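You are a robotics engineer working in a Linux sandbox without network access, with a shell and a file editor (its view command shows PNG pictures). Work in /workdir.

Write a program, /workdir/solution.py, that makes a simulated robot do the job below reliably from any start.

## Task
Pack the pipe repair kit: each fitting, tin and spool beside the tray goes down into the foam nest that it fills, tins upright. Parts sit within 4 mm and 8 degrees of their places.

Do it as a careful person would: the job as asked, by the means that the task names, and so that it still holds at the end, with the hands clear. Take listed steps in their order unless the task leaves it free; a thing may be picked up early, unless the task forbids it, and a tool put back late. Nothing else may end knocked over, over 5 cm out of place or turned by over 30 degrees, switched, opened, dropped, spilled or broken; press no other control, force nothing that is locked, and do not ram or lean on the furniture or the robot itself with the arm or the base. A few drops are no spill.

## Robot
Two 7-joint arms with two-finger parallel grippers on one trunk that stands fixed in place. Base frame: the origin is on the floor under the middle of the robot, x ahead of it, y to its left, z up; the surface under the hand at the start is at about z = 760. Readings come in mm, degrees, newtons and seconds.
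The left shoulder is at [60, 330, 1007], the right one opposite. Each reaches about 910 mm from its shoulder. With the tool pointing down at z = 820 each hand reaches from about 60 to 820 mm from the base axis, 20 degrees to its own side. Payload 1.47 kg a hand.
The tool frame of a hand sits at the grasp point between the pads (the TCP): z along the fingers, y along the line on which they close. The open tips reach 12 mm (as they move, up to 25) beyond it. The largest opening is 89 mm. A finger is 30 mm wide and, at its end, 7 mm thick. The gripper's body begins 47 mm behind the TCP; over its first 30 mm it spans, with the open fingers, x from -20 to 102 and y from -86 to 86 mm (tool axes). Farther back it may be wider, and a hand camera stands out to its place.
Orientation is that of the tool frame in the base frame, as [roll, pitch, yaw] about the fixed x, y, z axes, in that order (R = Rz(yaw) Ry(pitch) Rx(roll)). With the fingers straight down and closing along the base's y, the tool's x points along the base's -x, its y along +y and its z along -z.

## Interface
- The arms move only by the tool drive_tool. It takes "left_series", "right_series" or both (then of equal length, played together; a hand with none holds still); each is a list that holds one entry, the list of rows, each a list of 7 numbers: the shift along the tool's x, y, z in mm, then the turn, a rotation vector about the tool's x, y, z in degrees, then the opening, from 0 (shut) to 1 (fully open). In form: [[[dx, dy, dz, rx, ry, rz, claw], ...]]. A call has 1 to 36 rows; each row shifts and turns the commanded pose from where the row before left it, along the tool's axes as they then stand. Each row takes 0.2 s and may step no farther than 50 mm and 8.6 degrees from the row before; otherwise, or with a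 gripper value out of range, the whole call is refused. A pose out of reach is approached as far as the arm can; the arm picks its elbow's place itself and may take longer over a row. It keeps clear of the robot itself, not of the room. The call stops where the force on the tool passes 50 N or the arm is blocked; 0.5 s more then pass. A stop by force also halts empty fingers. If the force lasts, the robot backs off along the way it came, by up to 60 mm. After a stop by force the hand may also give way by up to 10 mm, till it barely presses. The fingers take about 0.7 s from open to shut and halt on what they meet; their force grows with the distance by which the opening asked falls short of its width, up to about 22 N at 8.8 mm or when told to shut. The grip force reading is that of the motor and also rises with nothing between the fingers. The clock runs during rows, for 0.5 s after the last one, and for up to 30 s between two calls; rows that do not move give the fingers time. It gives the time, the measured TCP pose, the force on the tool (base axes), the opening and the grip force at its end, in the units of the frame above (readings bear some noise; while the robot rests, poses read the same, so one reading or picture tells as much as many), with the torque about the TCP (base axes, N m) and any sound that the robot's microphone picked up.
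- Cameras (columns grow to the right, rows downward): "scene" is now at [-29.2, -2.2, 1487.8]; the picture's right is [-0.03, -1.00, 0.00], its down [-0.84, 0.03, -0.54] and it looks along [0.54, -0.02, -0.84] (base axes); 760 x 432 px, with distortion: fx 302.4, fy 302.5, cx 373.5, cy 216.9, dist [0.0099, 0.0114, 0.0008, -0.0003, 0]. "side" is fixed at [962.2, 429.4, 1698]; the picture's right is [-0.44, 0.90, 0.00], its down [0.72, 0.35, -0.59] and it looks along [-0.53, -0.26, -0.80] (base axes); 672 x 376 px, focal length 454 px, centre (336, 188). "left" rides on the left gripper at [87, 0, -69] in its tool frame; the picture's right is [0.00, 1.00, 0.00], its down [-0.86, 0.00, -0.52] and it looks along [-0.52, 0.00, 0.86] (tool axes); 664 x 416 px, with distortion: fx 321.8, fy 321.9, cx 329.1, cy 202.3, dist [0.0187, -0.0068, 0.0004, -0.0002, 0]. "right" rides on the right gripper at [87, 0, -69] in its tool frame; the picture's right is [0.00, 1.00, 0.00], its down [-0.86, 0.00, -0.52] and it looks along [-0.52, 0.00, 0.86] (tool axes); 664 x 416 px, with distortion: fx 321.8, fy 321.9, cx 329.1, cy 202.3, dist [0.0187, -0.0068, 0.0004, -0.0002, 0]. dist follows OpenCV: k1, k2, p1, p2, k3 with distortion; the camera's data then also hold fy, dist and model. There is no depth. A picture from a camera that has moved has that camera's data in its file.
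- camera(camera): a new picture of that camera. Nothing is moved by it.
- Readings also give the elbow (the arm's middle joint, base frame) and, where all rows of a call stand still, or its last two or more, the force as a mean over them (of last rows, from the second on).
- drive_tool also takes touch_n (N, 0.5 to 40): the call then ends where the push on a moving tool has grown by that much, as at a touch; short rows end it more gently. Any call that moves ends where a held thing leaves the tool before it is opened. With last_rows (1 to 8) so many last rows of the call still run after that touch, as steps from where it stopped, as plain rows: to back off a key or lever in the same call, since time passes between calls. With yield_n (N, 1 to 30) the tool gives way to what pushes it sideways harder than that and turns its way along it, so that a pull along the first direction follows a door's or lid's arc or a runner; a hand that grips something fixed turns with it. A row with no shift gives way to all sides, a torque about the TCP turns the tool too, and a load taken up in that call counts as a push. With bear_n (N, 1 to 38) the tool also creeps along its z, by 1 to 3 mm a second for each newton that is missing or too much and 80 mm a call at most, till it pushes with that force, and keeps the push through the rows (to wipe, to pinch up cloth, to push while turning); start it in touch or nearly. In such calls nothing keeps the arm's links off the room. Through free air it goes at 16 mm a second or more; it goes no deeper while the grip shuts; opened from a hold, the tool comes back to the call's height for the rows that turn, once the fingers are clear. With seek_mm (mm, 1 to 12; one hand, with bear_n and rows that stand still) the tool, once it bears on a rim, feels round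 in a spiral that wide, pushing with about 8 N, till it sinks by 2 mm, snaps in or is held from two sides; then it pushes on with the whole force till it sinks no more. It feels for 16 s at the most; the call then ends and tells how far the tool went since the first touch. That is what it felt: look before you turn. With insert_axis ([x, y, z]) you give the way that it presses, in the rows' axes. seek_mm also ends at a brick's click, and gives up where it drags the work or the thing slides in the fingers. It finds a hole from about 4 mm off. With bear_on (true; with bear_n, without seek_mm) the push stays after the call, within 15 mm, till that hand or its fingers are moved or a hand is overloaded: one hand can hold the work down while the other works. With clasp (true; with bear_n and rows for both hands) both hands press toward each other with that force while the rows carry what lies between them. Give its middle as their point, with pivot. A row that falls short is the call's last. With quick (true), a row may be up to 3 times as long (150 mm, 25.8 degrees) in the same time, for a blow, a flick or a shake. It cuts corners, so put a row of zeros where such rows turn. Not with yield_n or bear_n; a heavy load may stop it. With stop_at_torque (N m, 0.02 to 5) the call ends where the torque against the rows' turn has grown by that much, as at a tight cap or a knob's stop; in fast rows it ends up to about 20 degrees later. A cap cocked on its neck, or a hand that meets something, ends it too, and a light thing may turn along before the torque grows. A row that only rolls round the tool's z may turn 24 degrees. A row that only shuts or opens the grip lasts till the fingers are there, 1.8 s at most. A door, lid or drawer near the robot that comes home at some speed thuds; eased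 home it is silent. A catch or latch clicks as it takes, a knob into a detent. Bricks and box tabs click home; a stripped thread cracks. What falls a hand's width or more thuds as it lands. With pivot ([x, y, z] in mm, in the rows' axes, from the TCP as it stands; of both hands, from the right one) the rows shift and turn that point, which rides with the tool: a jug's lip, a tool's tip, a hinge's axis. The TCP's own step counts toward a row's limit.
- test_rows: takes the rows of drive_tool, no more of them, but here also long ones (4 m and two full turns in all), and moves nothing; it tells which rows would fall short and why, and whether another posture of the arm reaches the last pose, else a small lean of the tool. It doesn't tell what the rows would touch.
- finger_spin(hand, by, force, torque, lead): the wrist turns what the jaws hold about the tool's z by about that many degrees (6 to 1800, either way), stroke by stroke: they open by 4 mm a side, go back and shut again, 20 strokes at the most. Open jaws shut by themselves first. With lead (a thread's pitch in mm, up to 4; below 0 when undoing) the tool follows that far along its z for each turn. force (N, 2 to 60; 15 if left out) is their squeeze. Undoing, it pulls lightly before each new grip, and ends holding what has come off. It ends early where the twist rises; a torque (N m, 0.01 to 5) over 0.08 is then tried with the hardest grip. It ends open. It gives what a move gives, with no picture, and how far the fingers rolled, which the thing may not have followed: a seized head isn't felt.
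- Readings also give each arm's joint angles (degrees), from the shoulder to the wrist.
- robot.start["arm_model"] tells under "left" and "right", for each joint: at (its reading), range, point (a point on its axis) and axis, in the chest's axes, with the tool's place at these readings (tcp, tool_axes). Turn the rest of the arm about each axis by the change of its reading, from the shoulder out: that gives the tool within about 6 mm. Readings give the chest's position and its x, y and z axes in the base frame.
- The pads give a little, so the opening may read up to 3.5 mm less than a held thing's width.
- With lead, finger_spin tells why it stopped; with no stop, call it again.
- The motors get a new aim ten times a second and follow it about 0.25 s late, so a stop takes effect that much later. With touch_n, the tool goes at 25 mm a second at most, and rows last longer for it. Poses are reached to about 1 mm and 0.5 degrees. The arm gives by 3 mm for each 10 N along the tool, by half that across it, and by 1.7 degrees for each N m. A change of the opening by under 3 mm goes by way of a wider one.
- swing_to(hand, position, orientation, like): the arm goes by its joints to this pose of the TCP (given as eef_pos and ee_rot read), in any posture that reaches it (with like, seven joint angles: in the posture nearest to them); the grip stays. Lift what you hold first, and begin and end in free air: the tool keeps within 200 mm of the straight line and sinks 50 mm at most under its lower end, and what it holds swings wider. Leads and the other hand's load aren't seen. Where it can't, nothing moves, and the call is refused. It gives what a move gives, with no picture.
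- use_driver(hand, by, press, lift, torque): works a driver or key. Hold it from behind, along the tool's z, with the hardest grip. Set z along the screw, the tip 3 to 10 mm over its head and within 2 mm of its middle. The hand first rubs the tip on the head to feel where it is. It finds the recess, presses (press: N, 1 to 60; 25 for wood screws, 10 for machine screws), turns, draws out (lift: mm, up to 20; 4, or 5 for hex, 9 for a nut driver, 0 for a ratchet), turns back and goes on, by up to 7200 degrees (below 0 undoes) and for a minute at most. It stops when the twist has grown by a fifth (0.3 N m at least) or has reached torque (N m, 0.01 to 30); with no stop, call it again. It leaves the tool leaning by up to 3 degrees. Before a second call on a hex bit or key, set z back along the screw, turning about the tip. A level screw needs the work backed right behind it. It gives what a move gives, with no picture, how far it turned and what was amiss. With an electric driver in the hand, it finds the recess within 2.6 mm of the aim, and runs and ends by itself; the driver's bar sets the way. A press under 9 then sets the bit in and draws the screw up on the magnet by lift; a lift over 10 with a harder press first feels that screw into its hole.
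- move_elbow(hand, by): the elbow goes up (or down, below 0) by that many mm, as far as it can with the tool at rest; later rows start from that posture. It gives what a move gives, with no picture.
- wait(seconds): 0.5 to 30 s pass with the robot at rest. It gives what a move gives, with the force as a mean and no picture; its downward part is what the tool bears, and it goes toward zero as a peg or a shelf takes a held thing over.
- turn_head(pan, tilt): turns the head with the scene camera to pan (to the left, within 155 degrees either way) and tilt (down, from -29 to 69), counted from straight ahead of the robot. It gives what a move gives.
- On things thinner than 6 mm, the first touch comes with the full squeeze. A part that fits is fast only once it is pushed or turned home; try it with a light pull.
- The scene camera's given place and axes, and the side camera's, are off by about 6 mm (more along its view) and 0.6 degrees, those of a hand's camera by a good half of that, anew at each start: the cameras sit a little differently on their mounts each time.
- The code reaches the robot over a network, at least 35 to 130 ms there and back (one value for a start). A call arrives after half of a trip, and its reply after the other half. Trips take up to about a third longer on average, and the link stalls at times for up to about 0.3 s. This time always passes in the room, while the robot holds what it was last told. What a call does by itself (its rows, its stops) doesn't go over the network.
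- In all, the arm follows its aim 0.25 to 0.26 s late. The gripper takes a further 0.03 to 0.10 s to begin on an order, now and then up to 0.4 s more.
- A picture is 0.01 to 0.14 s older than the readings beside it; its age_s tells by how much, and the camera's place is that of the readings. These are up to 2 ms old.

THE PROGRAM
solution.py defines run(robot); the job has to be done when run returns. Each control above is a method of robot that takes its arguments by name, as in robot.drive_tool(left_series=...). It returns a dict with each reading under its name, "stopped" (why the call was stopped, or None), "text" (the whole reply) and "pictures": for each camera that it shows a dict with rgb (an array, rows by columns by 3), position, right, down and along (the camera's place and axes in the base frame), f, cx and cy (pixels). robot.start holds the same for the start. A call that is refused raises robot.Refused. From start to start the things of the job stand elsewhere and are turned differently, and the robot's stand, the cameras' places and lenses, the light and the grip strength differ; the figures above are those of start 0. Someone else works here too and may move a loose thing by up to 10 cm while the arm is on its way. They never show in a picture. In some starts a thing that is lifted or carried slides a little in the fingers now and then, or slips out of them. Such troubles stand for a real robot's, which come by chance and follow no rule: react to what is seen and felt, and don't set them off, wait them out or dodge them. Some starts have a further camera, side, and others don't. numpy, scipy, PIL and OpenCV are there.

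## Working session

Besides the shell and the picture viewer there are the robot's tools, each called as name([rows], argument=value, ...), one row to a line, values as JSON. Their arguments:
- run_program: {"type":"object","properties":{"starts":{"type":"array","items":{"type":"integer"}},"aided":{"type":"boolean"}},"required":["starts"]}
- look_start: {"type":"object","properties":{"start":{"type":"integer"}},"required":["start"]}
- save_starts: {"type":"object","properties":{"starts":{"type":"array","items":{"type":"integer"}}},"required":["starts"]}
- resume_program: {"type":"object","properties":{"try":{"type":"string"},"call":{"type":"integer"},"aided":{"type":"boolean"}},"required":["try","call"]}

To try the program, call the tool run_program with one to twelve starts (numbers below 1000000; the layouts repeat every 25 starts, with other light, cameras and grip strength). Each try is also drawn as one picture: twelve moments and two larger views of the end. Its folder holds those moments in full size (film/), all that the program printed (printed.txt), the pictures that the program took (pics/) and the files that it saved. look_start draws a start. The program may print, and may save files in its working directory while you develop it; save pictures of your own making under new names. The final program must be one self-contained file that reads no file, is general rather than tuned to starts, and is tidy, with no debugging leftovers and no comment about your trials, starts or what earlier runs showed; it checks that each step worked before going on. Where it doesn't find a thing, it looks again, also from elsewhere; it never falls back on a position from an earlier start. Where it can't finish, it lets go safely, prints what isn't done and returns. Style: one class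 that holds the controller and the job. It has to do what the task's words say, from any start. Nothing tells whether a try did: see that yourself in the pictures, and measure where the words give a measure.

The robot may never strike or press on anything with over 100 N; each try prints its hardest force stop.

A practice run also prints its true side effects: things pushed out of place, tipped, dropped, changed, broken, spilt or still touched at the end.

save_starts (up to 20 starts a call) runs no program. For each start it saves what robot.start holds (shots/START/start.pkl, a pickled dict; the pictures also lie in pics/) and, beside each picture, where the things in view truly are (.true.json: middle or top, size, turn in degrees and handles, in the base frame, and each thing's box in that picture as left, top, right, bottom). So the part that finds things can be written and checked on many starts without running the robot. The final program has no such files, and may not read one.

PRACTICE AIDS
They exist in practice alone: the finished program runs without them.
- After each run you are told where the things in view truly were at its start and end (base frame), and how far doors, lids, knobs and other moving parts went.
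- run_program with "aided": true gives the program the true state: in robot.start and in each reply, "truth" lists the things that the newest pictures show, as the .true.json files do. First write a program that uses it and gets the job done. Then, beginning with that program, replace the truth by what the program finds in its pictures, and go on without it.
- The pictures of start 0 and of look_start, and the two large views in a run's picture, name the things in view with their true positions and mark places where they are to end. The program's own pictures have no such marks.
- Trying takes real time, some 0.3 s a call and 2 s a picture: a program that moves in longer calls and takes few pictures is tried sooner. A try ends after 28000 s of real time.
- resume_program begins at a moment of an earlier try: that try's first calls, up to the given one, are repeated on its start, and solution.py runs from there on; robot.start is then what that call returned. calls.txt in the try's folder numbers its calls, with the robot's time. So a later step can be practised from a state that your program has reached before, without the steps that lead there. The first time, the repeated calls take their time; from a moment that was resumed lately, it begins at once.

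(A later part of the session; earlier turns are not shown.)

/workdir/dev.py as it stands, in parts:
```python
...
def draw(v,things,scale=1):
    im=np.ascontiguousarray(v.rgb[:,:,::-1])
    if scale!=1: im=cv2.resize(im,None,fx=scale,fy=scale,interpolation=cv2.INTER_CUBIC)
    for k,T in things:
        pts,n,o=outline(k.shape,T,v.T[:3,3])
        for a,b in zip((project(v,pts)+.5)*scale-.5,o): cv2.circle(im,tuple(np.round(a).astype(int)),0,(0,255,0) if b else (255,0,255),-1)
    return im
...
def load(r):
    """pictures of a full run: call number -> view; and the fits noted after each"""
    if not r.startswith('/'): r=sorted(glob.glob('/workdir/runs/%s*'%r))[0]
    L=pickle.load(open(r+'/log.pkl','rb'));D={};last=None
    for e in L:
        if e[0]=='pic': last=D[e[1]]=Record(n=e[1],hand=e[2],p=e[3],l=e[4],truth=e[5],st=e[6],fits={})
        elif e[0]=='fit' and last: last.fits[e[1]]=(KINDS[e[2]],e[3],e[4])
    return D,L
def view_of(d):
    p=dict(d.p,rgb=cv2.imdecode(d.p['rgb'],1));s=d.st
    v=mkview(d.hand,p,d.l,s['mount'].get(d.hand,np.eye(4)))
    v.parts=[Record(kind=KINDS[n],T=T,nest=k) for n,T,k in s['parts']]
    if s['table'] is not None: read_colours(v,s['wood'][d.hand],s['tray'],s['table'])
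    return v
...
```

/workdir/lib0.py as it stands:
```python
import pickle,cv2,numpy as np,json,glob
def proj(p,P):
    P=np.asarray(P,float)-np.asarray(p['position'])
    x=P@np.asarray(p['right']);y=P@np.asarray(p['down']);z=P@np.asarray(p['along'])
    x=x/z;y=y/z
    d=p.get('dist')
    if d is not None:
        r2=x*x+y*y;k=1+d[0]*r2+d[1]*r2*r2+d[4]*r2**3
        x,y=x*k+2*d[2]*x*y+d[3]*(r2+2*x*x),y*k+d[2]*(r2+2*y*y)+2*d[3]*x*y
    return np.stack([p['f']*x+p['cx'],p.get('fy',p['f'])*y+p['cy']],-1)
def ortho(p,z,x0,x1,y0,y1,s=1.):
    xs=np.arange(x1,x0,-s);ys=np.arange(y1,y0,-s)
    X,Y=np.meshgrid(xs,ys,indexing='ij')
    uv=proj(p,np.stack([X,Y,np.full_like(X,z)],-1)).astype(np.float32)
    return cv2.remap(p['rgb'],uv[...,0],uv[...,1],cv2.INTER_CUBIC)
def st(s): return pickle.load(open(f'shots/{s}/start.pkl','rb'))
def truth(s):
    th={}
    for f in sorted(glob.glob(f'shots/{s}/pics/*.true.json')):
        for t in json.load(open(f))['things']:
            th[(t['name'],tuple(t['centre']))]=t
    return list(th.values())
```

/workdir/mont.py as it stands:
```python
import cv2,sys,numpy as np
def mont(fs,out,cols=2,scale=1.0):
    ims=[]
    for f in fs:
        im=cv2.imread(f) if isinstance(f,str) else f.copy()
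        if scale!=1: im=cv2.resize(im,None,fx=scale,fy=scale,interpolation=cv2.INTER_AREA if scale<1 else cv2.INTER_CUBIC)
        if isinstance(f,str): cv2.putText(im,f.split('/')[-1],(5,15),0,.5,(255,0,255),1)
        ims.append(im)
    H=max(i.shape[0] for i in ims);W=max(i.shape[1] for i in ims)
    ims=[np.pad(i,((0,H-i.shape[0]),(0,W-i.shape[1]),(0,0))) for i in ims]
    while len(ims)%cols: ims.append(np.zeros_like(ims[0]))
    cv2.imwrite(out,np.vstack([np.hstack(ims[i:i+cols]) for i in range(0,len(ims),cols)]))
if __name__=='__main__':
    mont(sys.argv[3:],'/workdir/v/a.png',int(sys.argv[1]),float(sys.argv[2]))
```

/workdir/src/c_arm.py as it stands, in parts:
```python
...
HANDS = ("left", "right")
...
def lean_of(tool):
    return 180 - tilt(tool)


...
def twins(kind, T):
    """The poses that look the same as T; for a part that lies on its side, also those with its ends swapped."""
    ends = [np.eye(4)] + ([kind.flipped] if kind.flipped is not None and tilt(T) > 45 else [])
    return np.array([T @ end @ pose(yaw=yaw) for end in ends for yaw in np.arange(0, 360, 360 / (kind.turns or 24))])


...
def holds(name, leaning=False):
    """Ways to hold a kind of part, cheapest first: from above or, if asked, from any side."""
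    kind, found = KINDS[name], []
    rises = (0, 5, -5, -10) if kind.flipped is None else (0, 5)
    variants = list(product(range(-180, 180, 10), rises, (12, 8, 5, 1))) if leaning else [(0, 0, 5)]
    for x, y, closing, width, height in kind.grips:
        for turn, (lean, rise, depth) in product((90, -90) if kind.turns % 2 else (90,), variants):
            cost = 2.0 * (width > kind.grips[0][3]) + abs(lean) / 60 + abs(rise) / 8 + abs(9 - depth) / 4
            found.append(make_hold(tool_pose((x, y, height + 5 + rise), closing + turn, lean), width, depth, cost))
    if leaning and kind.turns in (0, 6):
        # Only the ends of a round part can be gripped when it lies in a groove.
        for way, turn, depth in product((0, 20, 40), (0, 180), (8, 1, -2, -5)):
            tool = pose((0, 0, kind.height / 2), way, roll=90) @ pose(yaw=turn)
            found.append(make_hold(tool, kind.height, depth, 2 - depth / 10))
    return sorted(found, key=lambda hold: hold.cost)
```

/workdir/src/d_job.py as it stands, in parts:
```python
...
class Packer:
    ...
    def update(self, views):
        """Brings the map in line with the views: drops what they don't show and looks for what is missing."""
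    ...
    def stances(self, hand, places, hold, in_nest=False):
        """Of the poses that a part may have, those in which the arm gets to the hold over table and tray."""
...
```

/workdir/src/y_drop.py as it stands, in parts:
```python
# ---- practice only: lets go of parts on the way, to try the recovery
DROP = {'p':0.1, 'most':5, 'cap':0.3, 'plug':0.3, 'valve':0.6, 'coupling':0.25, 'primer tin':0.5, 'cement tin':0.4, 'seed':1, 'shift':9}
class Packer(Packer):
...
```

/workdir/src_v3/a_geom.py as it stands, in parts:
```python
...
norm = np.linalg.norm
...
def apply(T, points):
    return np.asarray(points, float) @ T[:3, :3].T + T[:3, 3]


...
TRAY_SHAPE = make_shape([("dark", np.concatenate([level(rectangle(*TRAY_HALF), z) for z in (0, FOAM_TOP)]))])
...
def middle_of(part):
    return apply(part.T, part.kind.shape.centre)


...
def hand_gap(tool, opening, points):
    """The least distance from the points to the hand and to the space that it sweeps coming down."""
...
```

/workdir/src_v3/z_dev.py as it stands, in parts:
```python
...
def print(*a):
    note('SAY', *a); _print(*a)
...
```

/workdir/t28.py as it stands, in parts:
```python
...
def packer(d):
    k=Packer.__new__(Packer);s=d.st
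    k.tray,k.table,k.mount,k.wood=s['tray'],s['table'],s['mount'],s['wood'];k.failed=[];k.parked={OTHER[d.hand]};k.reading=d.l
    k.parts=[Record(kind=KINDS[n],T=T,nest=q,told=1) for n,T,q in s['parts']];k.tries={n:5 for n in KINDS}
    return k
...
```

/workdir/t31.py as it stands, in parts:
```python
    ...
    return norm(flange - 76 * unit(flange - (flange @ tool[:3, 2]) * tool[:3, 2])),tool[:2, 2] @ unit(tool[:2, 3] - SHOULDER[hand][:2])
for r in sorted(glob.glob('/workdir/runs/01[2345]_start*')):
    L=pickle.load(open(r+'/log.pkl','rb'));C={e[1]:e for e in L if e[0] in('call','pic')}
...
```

```bash
cd /workdir && cat > t32.py <<'E'
from t28 import *
D,L=load('013_start17');ns=[n for n in sorted(D) if n>333][:3];k=packer(D[ns[0]]);old=list(k.parts);k.update([view_of(D[n]) for n in ns])
p=[p for p in k.parts if not any(p is o for o in old)][0]
print([(q.kind.name,(middle_of(q)-middle_of(p)).round()) for q in k.parts if norm(middle_of(q)-middle_of(p))<90],p.T[:3,2])
for h in HANDS:
  for hold in holds('plug',True):
    s=list(k.stances(h,twins(p.kind,p.T),hold))
    if s:
        pts=np.concatenate([apply(o.T,o.kind.shape.cloud) for o in k.parts if o is not p]);tp=apply(k.tray,TRAY_SHAPE.cloud)
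        print(h,hold.width,round(hold.cost,2),[(round(lean_of(T@hold.tool)),round(hand_gap(T@hold.tool,hold.approach,pts),1),round(hand_gap(T@hold.tool,hold.approach,tp),1)) for T in s])
E
python t32.py | head
```

```text
[('plug', array([0., 0., 0.]))] [-0.99 -0.04 -0.11]
```

```bash
cd /workdir && sed -i 's/product((0, 20, 40), (0, 180), (8, 1, -2, -5))/product(range(0, 60, 10), (0, 180), (8, 1, -2, -4, -6.5))/' src/c_arm.py && python t28.py 013_start17:333 015_start36:162 && sed -i "s/'seed':1, 'shift':9/'seed':2, 'shift':None/; s/'p':0.1, 'most':5, 'cap':0.3, 'plug':0.3/'p':0.1, 'most':5, 'cap':0.35, 'plug':0.35/" src/y_drop.py && ./build.sh src/y_drop.py
```

```text
17 333 plug 4.2s [] plug [381.  78. 781.] tilt 96 q0.77 | true (array([ 2., -0.,  2.]), 100) | plan ('l', None, 90, 7, 0, 2.6) 5.2s
36 162 plug 8.0s [] plug [470. -83. 784.] tilt 91 q0.53 | true (array([ 0.,  0., -1.]), 90) | plan ('l', None, 90, 1, 0, 2.2) 4.5s
```

run_program(starts=[28,30,36,37,38,39], aided=true)

```text
start 28: the program ran to its end; ended at 933 s after 510 calls; force stops 0; side effects: none; picture: runs/016_start28/film.png
truly, at the start (base frame, mm): cement tin middle [461.0, -419.0, 796.0], turned -44.0 degrees; primer tin middle [579.0, 435.0, 792.0], turned -93.0 degrees; slip coupling middle [271.0, 416.0, 787.0], turned 151.0 degrees; slip coupling middle [396.0, -305.0, 787.0], turned -125.0 degrees; slip coupling middle [573.0, -191.0, 787.0], turned -47.0 degrees; thread tape spool middle [465.0, 459.0, 771.0], turned -59.0 degrees; thread tape spool middle [293.0, -381.0, 771.0], turned 51.0 degrees; slip cross middle [596.0, -292.0, 777.0], turned -154.0 degrees; slip tee middle [404.0, 363.0, 777.0], turned 177.0 degrees; slip tee middle [277.0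, -147.0, 777.0], turned 98.0 degrees; red-handled valve middle [476.0, -243.0, 790.0], turned 124.0 degrees; slip elbow middle [587.0, 331.0, 777.0], turned -119.0 degrees; slip elbow middle [281.0, 343.0, 777.0], turned 5.0 degrees; brass hex plug middle [278.0, 271.0, 775.0], turned -61.0 degrees; brass hex plug middle [654.0, 448.0, 775.0], turned -111.0 degrees; pipe end cap middle [294.0, 118.0, 773.0], turned 36.0 degrees
truly, at the end (base frame, mm): cement tin middle [561.0, 232.0, 804.0], turned 33.0 degrees; primer tin middle [562.0, 166.0, 800.0], turned -133.0 degrees; slip coupling middle [560.0, 107.0, 795.0], turned 101.0 degrees; slip coupling middle [562.0, 50.0, 795.0], turned -80.0 degrees; slip coupling middle [562.0, -5.0, 795.0], turned -25.0 degrees; thread tape spool middle [560.0, -86.0, 779.0], turned -120.0 degrees; thread tape spool middle [480.0, -86.0, 779.0], turned 97.0 degrees; slip cross middle [478.0, 222.0, 785.0], turned -90.0 degrees; slip tee middle [479.0, 23.0, 785.0], turned -90.0 degrees; slip tee middle [479.0, 122.0, 785.0], turned 90.0 degrees; red-handled valve middle [386.0, 212.0, 798.0], turned -90.0 degrees; slip elbow middle [385.0, 39.0, 785.0], turned 0.0 degrees; slip elbow middle [385.0, 119.0, 785.0], turned -90.0 degrees; brass hex plug middle [369.0, -26.0, 783.0], turned -90.0 degrees; brass hex plug middle [424.0, -31.0, 783.0], turned -28.0 degrees; pipe end cap middle [419.0, -77.0, 781.0], turned 20.0 degrees
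let go on purpose; the commanded pose is now the measured one
let go on purpose; the commanded pose is now the measured one
let go on purpose; the commanded pose is now the measured one
let go on purpose; the commanded pose is now the measured one
stopped in row 3 (right hand): the held thing left the tool; the commanded pose is now the measured one
the fingers met something beside the plug
let go on purpose; the commanded pose is now the measured one
all parts are in their nests

start 30: the program ran to its end; ended at 1205 s after 603 calls; force stops 0; side effects: none; picture: runs/016_start30/film.png
truly, at the start (base frame, mm): cement tin middle [516.0, -257.0, 796.0], turned -162.0 degrees; primer tin middle [560.0, 430.0, 792.0], turned 178.0 degrees; slip coupling middle [664.0, 167.0, 787.0], turned -53.0 degrees; slip coupling middle [620.0, -183.0, 787.0], turned 83.0 degrees; slip coupling middle [509.0, -333.0, 787.0], turned -179.0 degrees; thread tape spool middle [569.0, 530.0, 771.0], turned 161.0 degrees; thread tape spool middle [392.0, -370.0, 771.0], turned 151.0 degrees; slip cross middle [503.0, -153.0, 777.0], turned -73.0 degrees; slip tee middle [388.0, 461.0, 777.0], turned 127.0 degrees; slip tee middle [271.0, -21.0, 777.0], turned -124.0 degrees; red-handled valve middle [291.0, -294.0, 790.0], turned 57.0 degrees; slip elbow middle [277.0, 535.0, 777.0], turned 61.0 degrees; slip elbow middle [263.0, 282.0, 777.0], turned -177.0 degrees; brass hex plug middle [492.0, 433.0, 775.0], turned -73.0 degrees; brass hex plug middle [649.0, 392.0, 775.0], turned 129.0 degrees; pipe end cap middle [279.0, 464.0, 773.0], turned -30.0 degrees
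truly, at the end (base frame, mm): cement tin middle [561.0, 283.0, 804.0], turned -106.0 degrees; primer tin middle [562.0, 217.0, 800.0], turned 153.0 degrees; slip coupling middle [561.0, 156.0, 795.0], turned -57.0 degrees; slip coupling middle [562.0, 102.0, 795.0], turned 78.0 degrees; slip coupling middle [561.0, 46.0, 795.0], turned 21.0 degrees; thread tape spool middle [560.0, -35.0, 779.0], turned 100.0 degrees; thread tape spool middle [481.0, -34.0, 779.0], turned -160.0 degrees; slip cross middle [477.0, 272.0, 785.0], turned -90.0 degrees; slip tee middle [479.0, 172.0, 785.0], turned 90.0 degrees; slip tee middle [479.0, 72.0, 785.0], turned -90.0 degrees; red-handled valve middle [386.0, 263.0, 798.0], turned 90.0 degrees; slip elbow middle [385.0, 89.0, 785.0], turned 0.0 degrees; slip elbow middle [385.0, 169.0, 785.0], turned -91.0 degrees; brass hex plug middle [424.0, 20.0, 783.0], turned -90.0 degrees; brass hex plug middle [371.0, 23.0, 783.0], turned 150.0 degrees; pipe end cap middle [368.0, -23.0, 781.0], turned -115.0 degrees
let go on purpose; the commanded pose is now the measured one
let go on purpose; the commanded pose is now the measured one
the coupling does not go down
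the coupling does not sit well in the fingers
let go on purpose; the commanded pose is now the measured one
let go on purpose; the commanded pose is now the measured one
let go on purpose; the commanded pose is now the measured one
all parts are in their nests

start 36: the program ran to its end; ended at 2101 s after 948 calls; force stops 0; side effects: deep socket was pushed out of place; picture: runs/016_start36/film.png
truly, at the start (base frame, mm): cement tin middle [633.0, -445.0, 796.0], turned -137.0 degrees; primer tin middle [548.0, 247.0, 792.0], turned 128.0 degrees; slip coupling middle [647.0, 89.0, 787.0], turned 64.0 degrees; slip coupling middle [279.0, -497.0, 787.0], turned 10.0 degrees; slip coupling middle [638.0, -248.0, 787.0], turned -92.0 degrees; thread tape spool middle [552.0, 345.0, 771.0], turned -55.0 degrees; thread tape spool middle [521.0, -471.0, 771.0], turned -59.0 degrees; slip cross middle [497.0, -316.0, 777.0], turned -64.0 degrees; slip tee middle [312.0, 238.0, 777.0], turned -142.0 degrees; slip tee middle [382.0, -329.0, 777.0], turned 123.0 degrees; red-handled valve middle [290.0, -359.0, 790.0], turned -100.0 degrees; slip elbow middle [638.0, 235.0, 777.0], turned 27.0 degrees; slip elbow middle [365.0, 363.0, 777.0], turned 101.0 degrees; brass hex plug middle [254.0, 100.0, 775.0], turned 94.0 degrees; brass hex plug middle [265.0, 14.0, 775.0], turned 90.0 degrees; pipe end cap middle [287.0, -146.0, 773.0], turned 44.0 degrees
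truly, at the end (base frame, mm): cement tin middle [561.0, 132.0, 804.0], turned -74.0 degrees; primer tin middle [562.0, 65.0, 800.0], turned 96.0 degrees; slip coupling middle [561.0, 7.0, 795.0], turned -157.0 degrees; slip coupling middle [562.0, -49.0, 795.0], turned 80.0 degrees; slip coupling middle [562.0, -105.0, 795.0], turned -83.0 degrees; thread tape spool middle [560.0, -184.0, 779.0], turned -120.0 degrees; thread tape spool middle [482.0, -186.0, 779.0], turned -19.0 degrees; slip cross middle [477.0, 121.0, 785.0], turned 0.0 degrees; slip tee middle [479.0, -77.0, 785.0], turned -90.0 degrees; slip tee middle [479.0, 21.0, 785.0], turned 90.0 degrees; red-handled valve middle [387.0, 113.0, 798.0], turned 90.0 degrees; slip elbow middle [384.0, -61.0, 785.0], turned -2.0 degrees; slip elbow middle [383.0, 19.0, 785.0], turned -90.0 degrees; brass hex plug middle [424.0, -130.0, 783.0], turned 90.0 degrees; brass hex plug middle [370.0, -126.0, 783.0], turned 90.0 degrees; pipe end cap middle [370.0, -173.0, 781.0], turned 38.0 degrees
the fingers did not close on the cap
let go on purpose; the commanded pose is now the measured one
the cap is not where it was seen
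stopped in row 5 (right hand): the held thing left the tool; the commanded pose is now the measured one
the cap is not where it was seen
the arm does not get over the cap
the cap is not where it was seen
the arm does not get over the cap
the arm does not get over the cap
the cap is not where it was seen
the cap is not where it was seen
the cap is not where it was seen
let go on purpose; the commanded pose is now the measured one
the arm does not get over the cap
the cap is not where it was seen
the cap is not where it was seen
the cap is not where it was seen
let go on purpose; the commanded pose is now the measured one
let go on purpose; the commanded pose is now the measured one
let go on purpose; the commanded pose is now the measured one
not packed: cap, valve

start 37: the program ran to its end; ended at 1005 s after 514 calls; force stops 0; side effects: none; picture: runs/016_start37/film.png
truly, at the start (base frame, mm): cement tin middle [613.0, -283.0, 796.0], turned 158.0 degrees; primer tin middle [612.0, 482.0, 792.0], turned -37.0 degrees; slip coupling middle [642.0, 147.0, 787.0], turned -80.0 degrees; slip coupling middle [500.0, -325.0, 787.0], turned -4.0 degrees; slip coupling middle [666.0, 20.0, 787.0], turned 150.0 degrees; thread tape spool middle [523.0, 416.0, 771.0], turned 18.0 degrees; thread tape spool middle [391.0, -295.0, 771.0], turned 83.0 degrees; slip cross middle [495.0, -228.0, 777.0], turned -64.0 degrees; slip tee middle [674.0, 281.0, 777.0], turned -101.0 degrees; slip tee middle [296.0, -306.0, 777.0], turned 149.0 degrees; red-handled valve middle [323.0, -179.0, 790.0], turned 174.0 degrees; slip elbow middle [434.0, 339.0, 777.0], turned 93.0 degrees; slip elbow middle [274.0, 384.0, 777.0], turned -152.0 degrees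; brass hex plug middle [355.0, 373.0, 775.0], turned 132.0 degrees; brass hex plug middle [623.0, 412.0, 775.0], turned 149.0 degrees; pipe end cap middle [296.0, 88.0, 773.0], turned -67.0 degrees
truly, at the end (base frame, mm): cement tin middle [613.0, -283.0, 796.0], turned 158.0 degrees; primer tin middle [563.0, 165.0, 800.0], turned -74.0 degrees; slip coupling middle [561.0, 107.0, 795.0], turned -165.0 degrees; slip coupling middle [561.0, -5.0, 795.0], turned 23.0 degrees; slip coupling middle [562.0, 50.0, 795.0], turned 150.0 degrees; thread tape spool middle [560.0, -84.0, 779.0], turned -37.0 degrees; thread tape spool middle [481.0, -84.0, 779.0], turned 114.0 degrees; slip cross middle [478.0, 221.0, 785.0], turned 0.0 degrees; slip tee middle [480.0, 122.0, 785.0], turned 90.0 degrees; slip tee middle [477.0, 23.0, 785.0], turned -90.0 degrees; red-handled valve middle [365.0, -201.0, 778.0], turned -90.0 degrees; slip elbow middle [385.0, 39.0, 785.0], turned -1.0 degrees; slip elbow middle [385.0, 118.0, 785.0], turned 1.0 degrees; brass hex plug middle [371.0, -27.0, 783.0], turned 90.0 degrees; brass hex plug middle [424.0, -30.0, 783.0], turned 90.0 degrees; pipe end cap middle [419.0, -77.0, 781.0], turned -72.0 degrees
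let go on purpose; the commanded pose is now the measured one
let go on purpose; the commanded pose is now the measured one
the fingers did not close on the cross
let go on purpose; the commanded pose is now the measured one
let go on purpose; the commanded pose is now the measured one
the arm does not get over the valve
the arm does not get over the valve
the arm does not get over the valve
the arm does not get over the valve
the arm does not get over the valve
the arm does not get over the valve
the arm does not get over the valve
the arm does not get over the valve
the arm does not get over the valve
the arm does not get over the valve
let go on purpose; the commanded pose is now the measured one
not packed: valve, cement tin

start 38: the program ran to its end; ended at 896 s after 479 calls; force stops 0; side effects: none; picture: runs/016_start38/film.png
truly, at the start (base frame, mm): cement tin middle [548.0, -394.0, 796.0], turned -68.0 degrees; primer tin middle [644.0, 446.0, 792.0], turned -101.0 degrees; slip coupling middle [559.0, 327.0, 787.0], turned 3.0 degrees; slip coupling middle [573.0, -289.0, 787.0], turned 15.0 degrees; slip coupling middle [665.0, -6.0, 787.0], turned 54.0 degrees; thread tape spool middle [491.0, 456.0, 771.0], turned 11.0 degrees; thread tape spool middle [475.0, -240.0, 771.0], turned -141.0 degrees; slip cross middle [344.0, -361.0, 777.0], turned 62.0 degrees; slip tee middle [384.0, 350.0, 777.0], turned 67.0 degrees; slip tee middle [288.0, -221.0, 777.0], turned -156.0 degrees; red-handled valve middle [582.0, -212.0, 790.0], turned 32.0 degrees; slip elbow middle [371.0, 472.0, 777.0], turned 169.0 degrees; slip elbow middle [279.0, 150.0, 777.0], turned -100.0 degrees; brass hex plug middle [619.0, 359.0,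 775.0], turned 77.0 degrees; brass hex plug middle [669.0, 157.0, 775.0], turned -6.0 degrees; pipe end cap middle [295.0, 305.0, 773.0], turned 173.0 degrees
truly, at the end (base frame, mm): cement tin middle [563.0, 235.0, 804.0], turned 11.0 degrees; primer tin middle [563.0, 169.0, 800.0], turned -140.0 degrees; slip coupling middle [562.0, 108.0, 795.0], turned -15.0 degrees; slip coupling middle [561.0, 53.0, 795.0], turned 40.0 degrees; slip coupling middle [561.0, -3.0, 795.0], turned 63.0 degrees; thread tape spool middle [558.0, -82.0, 779.0], turned -44.0 degrees; thread tape spool middle [480.0, -82.0, 779.0], turned -110.0 degrees; slip cross middle [478.0, 225.0, 785.0], turned 90.0 degrees; slip tee middle [479.0, 125.0, 785.0], turned 90.0 degrees; slip tee middle [478.0, 25.0, 785.0], turned -90.0 degrees; red-handled valve middle [388.0, 216.0, 798.0], turned 90.0 degrees; slip elbow middle [384.0, 43.0, 785.0], turned 0.0 degrees; slip elbow middle [384.0, 122.0, 785.0], turned -90.0 degrees; brass hex plug middle [370.0, -24.0, 783.0], turned 32.0 degrees; brass hex plug middle [422.0, -28.0, 783.0], turned -31.0 degrees; pipe end cap middle [368.0, -69.0, 781.0], turned 126.0 degrees
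let go on purpose; the commanded pose is now the measured one
let go on purpose; the commanded pose is now the measured one
let go on purpose; the commanded pose is now the measured one
let go on purpose; the commanded pose is now the measured one
the plug does not go down
let go on purpose; the commanded pose is now the measured one
the fingers did not close on the coupling
all parts are in their nests

start 39: the program ran to its end; ended at 813 s after 429 calls; force stops 0; side effects: none; picture: runs/016_start39/film.png
truly, at the start (base frame, mm): cement tin middle [668.0, -407.0, 796.0], turned 30.0 degrees; primer tin middle [535.0, 315.0, 792.0], turned -72.0 degrees; slip coupling middle [456.0, 275.0, 787.0], turned -60.0 degrees; slip coupling middle [660.0, 6.0, 787.0], turned -42.0 degrees; slip coupling middle [637.0, -230.0, 787.0], turned 3.0 degrees; thread tape spool middle [448.0, 392.0, 771.0], turned 45.0 degrees; thread tape spool middle [436.0, -403.0, 771.0], turned -100.0 degrees; slip cross middle [495.0, -282.0, 777.0], turned -94.0 degrees; slip tee middle [275.0, 99.0, 777.0], turned -65.0 degrees; slip tee middle [331.0, -474.0, 777.0], turned -176.0 degrees; red-handled valve middle [260.0, -109.0, 790.0], turned -60.0 degrees; slip elbow middle [658.0, 157.0, 777.0], turned 93.0 degrees; slip elbow middle [266.0, 387.0, 777.0], turned 38.0 degrees; brass hex plug middle [350.0, 299.0, 775.0], turned 85.0 degrees; brass hex plug middle [276.0, 206.0, 775.0], turned 33.0 degrees; pipe end cap middle [347.0, 364.0, 773.0], turned 35.0 degrees
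truly, at the end (base frame, mm): cement tin middle [561.0, 182.0, 804.0], turned 91.0 degrees; primer tin middle [562.0, 116.0, 800.0], turned -92.0 degrees; slip coupling middle [561.0, 57.0, 795.0], turned -83.0 degrees; slip coupling middle [561.0, 0.0, 795.0], turned -36.0 degrees; slip coupling middle [561.0, -55.0, 795.0], turned 123.0 degrees; thread tape spool middle [559.0, -134.0, 779.0], turned -11.0 degrees; thread tape spool middle [481.0, -136.0, 779.0], turned -57.0 degrees; slip cross middle [477.0, 172.0, 785.0], turned -91.0 degrees; slip tee middle [479.0, -27.0, 785.0], turned -90.0 degrees; slip tee middle [479.0, 72.0, 785.0], turned 90.0 degrees; red-handled valve middle [387.0, 163.0, 798.0], turned -90.0 degrees; slip elbow middle [384.0, -10.0, 785.0], turned 1.0 degrees; slip elbow middle [383.0, 69.0, 785.0], turned -91.0 degrees; brass hex plug middle [424.0, -81.0, 783.0], turned 31.0 degrees; brass hex plug middle [371.0, -77.0, 783.0], turned 31.0 degrees; pipe end cap middle [419.0, -128.0, 781.0], turned -27.0 degrees
let go on purpose; the commanded pose is now the measured one
let go on purpose; the commanded pose is now the measured one
let go on purpose; the commanded pose is now the measured one
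let go on purpose; the commanded pose is now the measured one
let go on purpose; the commanded pose is now the measured one
all parts are in their nests
```

```bash
cd /workdir && grep -E "DROP|SAY|MAP.*'|NEW|forget|PLAN.* cap|found|look" runs/016_start36/notes.txt | grep -v "on purpose" | awk '$1<260' | cut -c1-110 | head -70
```

```text
 30 PLAN right cap 1 [287.0 -146.7 773.0] 0.00 0.00 0.05 39.90
 32 look q0.78 s1.00 [-0.1 -0.1 0.0 0.0 -0.0 0.6] 0.83
 43 PLAN right cap 2 [288.0 -241.6 773.0] 0.00 0.00 0.00 79.80
 45 look q0.88 s1.00 [-0.5 -0.4 0.0 0.0 -0.0 -3.6] 0.87
 48 SAY the fingers did not close on the cap
 57 found cap [248.8 -162.7 773.0] 0.00 0.82 2.80 3446.09
 57 NEW cap [248.8 -162.7 773.0] 0.00 0.82
 59 look q0.83 s1.00 [-0.5 0.3 -0.0 0.0 0.0 1.9] 0.92
 70 PLAN right cap 0 [248.8 -162.7 773.0] 0.00 0.00 0.00 131.60
 72 look q0.84 s1.00 [-0.3 -0.0 0.0 0.0 -0.0 11.0] 0.85
 77 DROP cap 7 12 [407.3 -176.8 849.3] [-63.4 -146.6 89.3]
 86 found cap [312.9 325.1 773.0] 0.00 0.28 0.47 215.30
 86 MAP 17 2 ['cap']
100 found cap [436.6 -98.7 789.1] 48.84 -0.05 3.38 -1860.24
100 found cap [275.7 292.2 778.3] 150.73 0.49 1.07 1391.75
100 found cap [809.9 115.7 773.1] 0.00 0.67 0.19 469.66
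100 found cap [618.5 -6.0 784.4] 54.90 -0.18 2.86 -2719.42
100 found cap [292.2 275.9 787.6] 29.14 0.44 1.35 1189.34
100 NEW cap [275.7 292.2 778.3] 150.73 0.49
100 PLAN left cap None [275.7 292.2 778.3] 150.73 22.20 40.00 176.90
103 look q-0.05 s1.00 [0.8 -4.8 0.0 -0.0 0.0 -4.4] 0.06
103 SAY the cap is not where it was seen
111 found cap [512.2 158.1 786.2] 55.65 0.08 0.66 -57.84
111 found cap [510.9 30.2 815.1] 159.58 0.21 1.00 137.17
111 found cap [530.8 -0.5 794.3] 160.83 0.22 1.00 185.46
111 found cap [341.0 23.1 815.3] 56.12 -0.13 0.64 -242.25
111 MAP 17 2 ['cap']
125 found cap [798.3 107.3 780.6] 125.21 0.61 1.76 1785.16
125 found cap [794.6 107.9 783.1] 130.42 0.65 1.75 1892.35
125 NEW cap [794.6 107.9 783.1] 130.42 0.65
125 PLAN right cap None [794.6 107.9 783.1] 130.42 49.58 0.00 225.60
129 look q0.57 s1.00 [0.4 0.8 0.0 0.0 0.0 7.1] 0.51
134 SAY stopped in row 5 (right hand): the held thing left the tool; the commanded pose is now the measured on
142 found cap [773.3 29.4 773.1] 90.89 0.41 3.00 1251.04
142 found cap [758.2 171.4 773.0] 0.00 0.23 3.00 478.41
142 found cap [803.5 100.2 786.0] 19.04 0.29 3.00 675.64
142 found cap [762.8 20.5 773.1] 0.00 0.26 3.00 482.07
142 found cap [761.8 159.1 773.0] 0.00 0.29 3.00 714.84
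142 found cap [523.4 156.7 779.0] 56.05 0.09 1.02 -238.97
142 found cap [773.5 27.7 772.5] 59.45 0.32 3.00 858.26
142 found cap [536.3 149.6 802.3] 30.74 -0.06 2.00 -1417.90
142 MAP 17 2 ['cap']
156 found cap [760.7 14.2 774.9] 89.66 0.32 1.92 787.90
156 found cap [745.3 163.8 773.0] 0.00 0.25 0.63 338.23
156 found cap [436.4 -93.6 788.3] 51.81 -0.07 3.07 -1798.04
156 found cap [760.9 20.8 773.0] 0.00 0.27 1.75 526.83
156 found cap [568.6 170.6 780.6] 104.93 -0.11 1.13 -759.70
156 found cap [276.4 293.4 778.6] 29.60 0.50 1.21 1478.49
156 found cap [279.2 288.2 780.2] 151.05 0.48 1.29 1493.03
156 NEW cap [279.2 288.2 780.2] 151.05 0.48
156 PLAN left cap None [279.2 288.2 780.2] 151.05 27.00 40.00 319.30
159 look q-0.06 s1.00 [-3.4 1.7 0.0 0.0 -0.0 7.4] 0.05
159 SAY the cap is not where it was seen
167 found cap [539.2 -13.5 785.8] 160.92 0.40 0.68 382.03
167 found cap [446.3 158.5 778.0] 102.03 0.10 0.66 -153.82
167 MAP 17 2 ['cap']
181 found cap [765.1 14.4 772.3] 85.80 0.28 2.00 592.96
181 found cap [797.0 123.0 780.2] 98.96 0.37 1.93 863.10
181 found cap [752.7 174.0 773.1] 0.00 0.20 2.69 527.96
181 found cap [582.0 95.4 780.9] 72.08 0.10 2.40 -551.32
181 found cap [763.9 10.3 769.5] 77.29 0.31 2.00 662.46
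181 found cap [740.4 171.2 773.0] 0.00 0.17 2.74 150.25
181 found cap [584.5 159.6 775.4] 95.25 0.18 1.61 -143.99
181 MAP 17 2 ['cap']
196 found cap [751.0 11.7 782.3] 36.24 0.30 1.74 667.96
196 found cap [758.4 166.6 773.0] 0.00 0.30 0.51 416.23
196 found cap [436.3 -98.9 788.7] 48.18 -0.06 3.27 -1890.07
196 found cap [749.6 15.9 780.8] 21.82 0.30 1.64 585.44
196 found cap [272.8 293.0 776.6] 150.87 0.49 1.06 1361.97
196 found cap [568.4 174.6 778.6] 64.23 -0.06 0.66 -342.79
```

View /workdir/runs/016_start36/film.png

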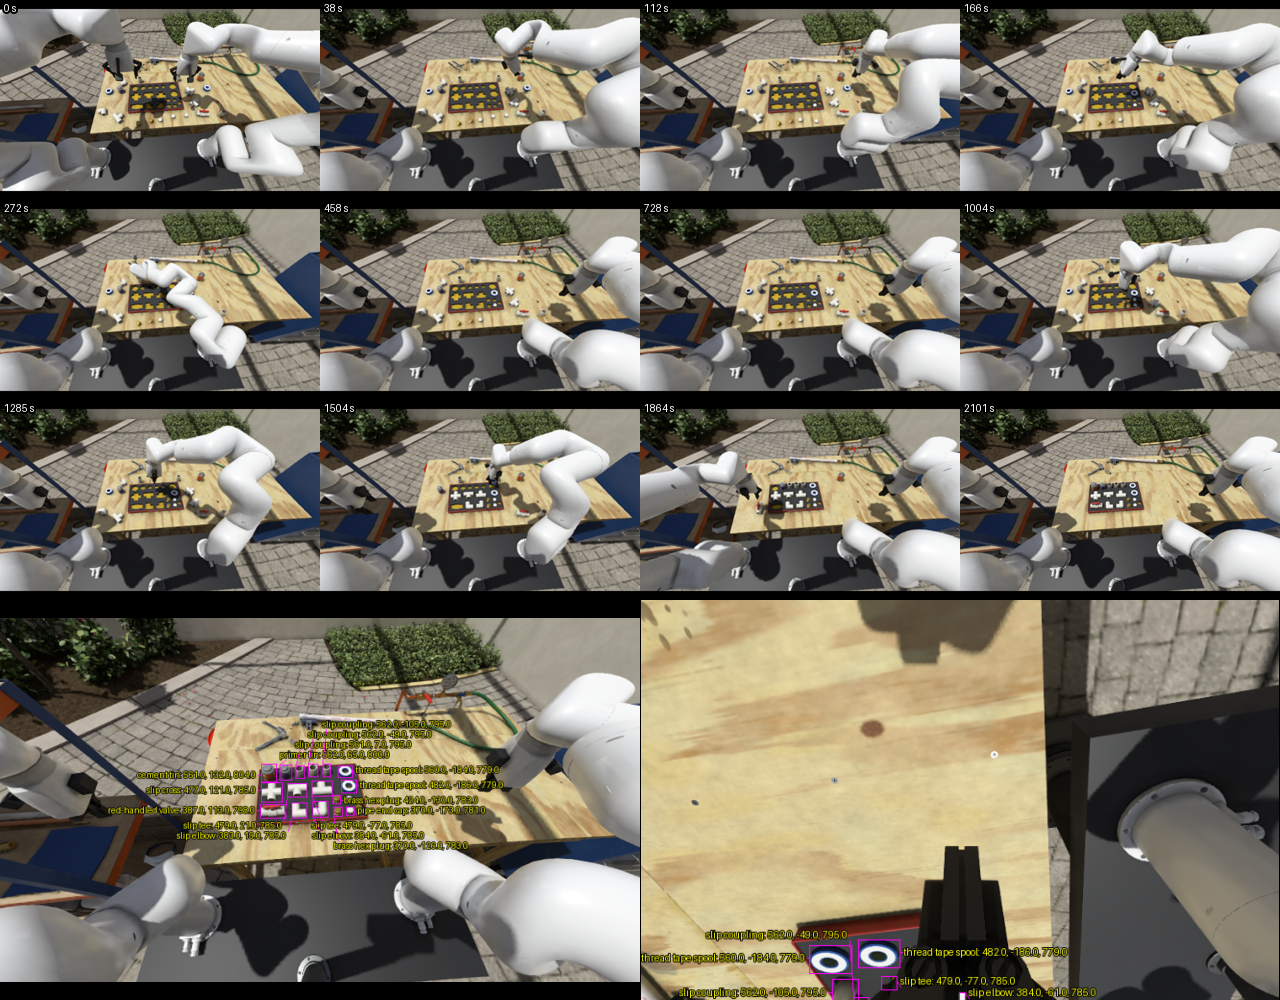

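```bash
cd /workdir && python - <<'E'
from dev import *
D,L=load('016_start36');ns=[n for n in sorted(D) if 77<n<=100];print(ns)
ims=[]
for n in ns:
    v=view_of(D[n]);im=draw(v,[(p.kind,p.T) for p in v.parts]);cv2.putText(im,str(n),(5,20),0,.7,(255,0,255),2);ims.append(im)
mont(ims,'v/a.png',3,0.75)
E
ls runs/016_start36/film | head -20
```

```text
[82, 84, 86, 89, 91, 94, 96, 98, 100]
00_0s.png
01_38s.png
02_112s.png
03_166s.png
04_272s.png
05_458s.png
06_728s.png
07_1004s.png
08_1285s.png
09_1504s.png
10_1864s.png
11_2101s.png
```

View /workdir/v/a.png

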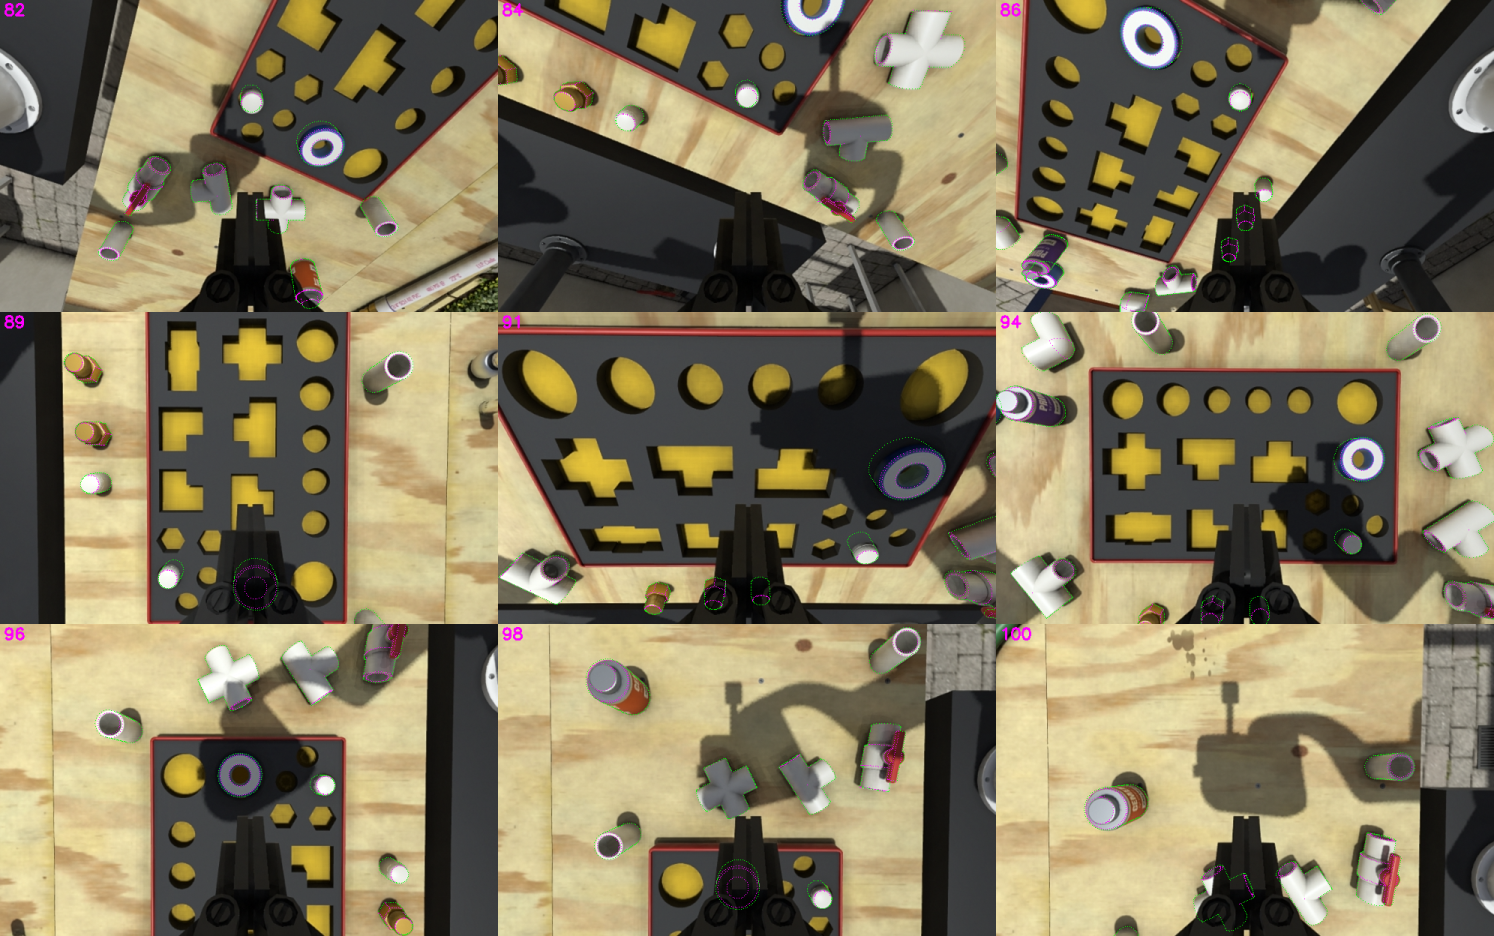

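```bash
cd /workdir && grep -E "DROP|SAY|MAP.*'|NEW|forget|PLAN.*(valve|tin)|REFUS" runs/016_start37/notes.txt | grep -v "on purpose" | awk '$1>270' | cut -c1-110 | head -24; grep -E "DROP|SAY|MAP.*'|NEW|forget|PLAN.*(valve|tin)|REFUS" runs/016_start37/notes.txt | tail -8 | cut -c1-110; sed -i 's/01\[2345\]_start/016_start/' t31.py; python t31.py | cut -c1-170
```

```text
275 DROP valve 13 21 [375.9 139.5 850.7] [-95.0 69.2 90.7]
289 NEW valve [270.5 121.0 780.5] 116.40 0.82
289 PLAN left valve None [270.5 121.0 780.5] 116.40 26.40 0.00 526.30
311 NEW valve [366.1 -200.4 778.4] 112.71 0.86
311 PLAN left valve None [366.1 -200.4 778.4] 112.71 72.71 40.00 580.40
312 REFUSED swing_to it found no way there; nothing moved
313 SAY the arm does not get over the valve
321 NEW valve [366.3 -200.2 778.3] 112.76 0.86
321 PLAN left valve None [366.3 -200.2 778.3] 112.76 72.76 40.00 602.80
322 REFUSED swing_to it found no way there; nothing moved
323 SAY the arm does not get over the valve
331 NEW valve [366.2 -200.7 778.3] 112.60 0.86
331 PLAN left valve None [366.2 -200.7 778.3] 112.60 72.60 40.00 624.60
332 REFUSED swing_to it found no way there; nothing moved
333 SAY the arm does not get over the valve
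341 NEW valve [366.2 -200.4 778.4] 112.79 0.85
341 PLAN left valve None [366.2 -200.4 778.4] 112.79 72.79 40.00 647.70
342 REFUSED swing_to it found no way there; nothing moved
343 SAY the arm does not get over the valve
351 NEW valve [366.2 -200.7 778.1] 112.91 0.85
351 PLAN left valve None [366.2 -200.7 778.1] 112.91 72.91 40.00 670.90
352 REFUSED swing_to it found no way there; nothing moved
353 SAY the arm does not get over the valve
361 NEW valve [366.1 -200.4 778.4] 112.75 0.86
405 SAY the arm does not get over the valve
413 NEW valve [366.3 -200.5 778.3] 112.83 0.86
433 DROP coupling 6 10 [561.3 106.8 891.3] [89.9 35.7 131.3]
433 SAY let go on purpose; the commanded pose is now the measured one
442 NEW coupling [640.2 129.1 776.8] 88.90 0.94
463 NEW coupling [480.6 -179.4 787.0] 0.00 0.83
476 PLAN left primer tin 16 [614.3 483.6 792.4] 0.00 0.00 0.00 933.00
514 SAY not packed: valve, cement tin
dict_keys(['at', 'range', 'point', 'axis', 'slides', 'tcp', 'tool_axes'])
016_start36 197 r [189. 313. 930.] lean 31 turn -85 wrist 603 out 0.02 True err 164 | got 478 0.04 [-44 -27 116 108  -8  60  92]
016_start36 247 r [195. 295. 926.] lean 29 turn -57 wrist 566 out 0.10 True err 128 | got 471 0.11 [ 27  27  64 106 -55  76  98]
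016_start36 271 r [191. 293. 927.] lean 29 turn 102 wrist 563 out 0.10 True err 170 | got 499 -0.12 [ 50  17  28 102 -22  74 -48]
016_start36 477 r [190. 293. 928.] lean 30 turn 101 wrist 558 out 0.12 True err 143 | got 503 -0.04 [ 59  20  21 100 -30  70 -58]
016_start37 312 l [ 286. -201.  925.] lean 73 turn 67 wrist 457 out 0.37 True err 21 | got 397 0.58 [109  18 -28 121 -83  50 130]
016_start37 322 l [ 285. -200.  925.] lean 73 turn 67 wrist 454 out 0.38 True err 22 | got 398 0.58 [102  17 -22 120 -84  51 130]
016_start37 332 l [ 285. -201.  925.] lean 73 turn 67 wrist 455 out 0.37 True err 20 | got 399 0.58 [101  17 -20 120 -84  52 130]
016_start37 342 l [ 285. -201.  925.] lean 73 turn 67 wrist 456 out 0.37 True err 21 | got 399 0.58 [101  17 -20 120 -84  52 129]
016_start37 352 l [ 281. -201.  925.] lean 73 turn 67 wrist 455 out 0.37 True err 23 | got 396 0.58 [ 97  16 -15 121 -85  52 129]
016_start37 362 l [ 286. -200.  925.] lean 73 turn 67 wrist 454 out 0.37 True err 20 | got 399 0.57 [103  17 -22 120 -84  52 130]
016_start37 372 l [ 285. -201.  925.] lean 73 turn 67 wrist 456 out 0.37 True err 21 | got 398 0.58 [104  17 -24 121 -84  51 130]
016_start37 382 l [ 286. -201.  925.] lean 73 turn 67 wrist 455 out 0.37 True err 21 | got 399 0.58 [104  17 -22 120 -84  52 130]
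016_start37 386 l [ 372. -198. 1000.] lean 0 turn 89 wrist 588 out -0.00 True err 129 | got 399 0.58 [103  17 -22 120 -84  52 130]
016_start37 393 l [ 282. -201.  925.] lean 73 turn 67 wrist 455 out 0.37 True err 22 | got 397 0.58 [102  16 -21 121 -84  52 130]
016_start37 397 l [ 372. -198.  999.] lean 0 turn 89 wrist 588 out 0.00 True err 130 | got 397 0.58 [102  16 -21 121 -84  52 130]
016_start37 404 l [ 285. -200.  925.] lean 73 turn 67 wrist 454 out 0.38 True err 21 | got 398 0.58 [103  17 -22 121 -84  51 130]
```

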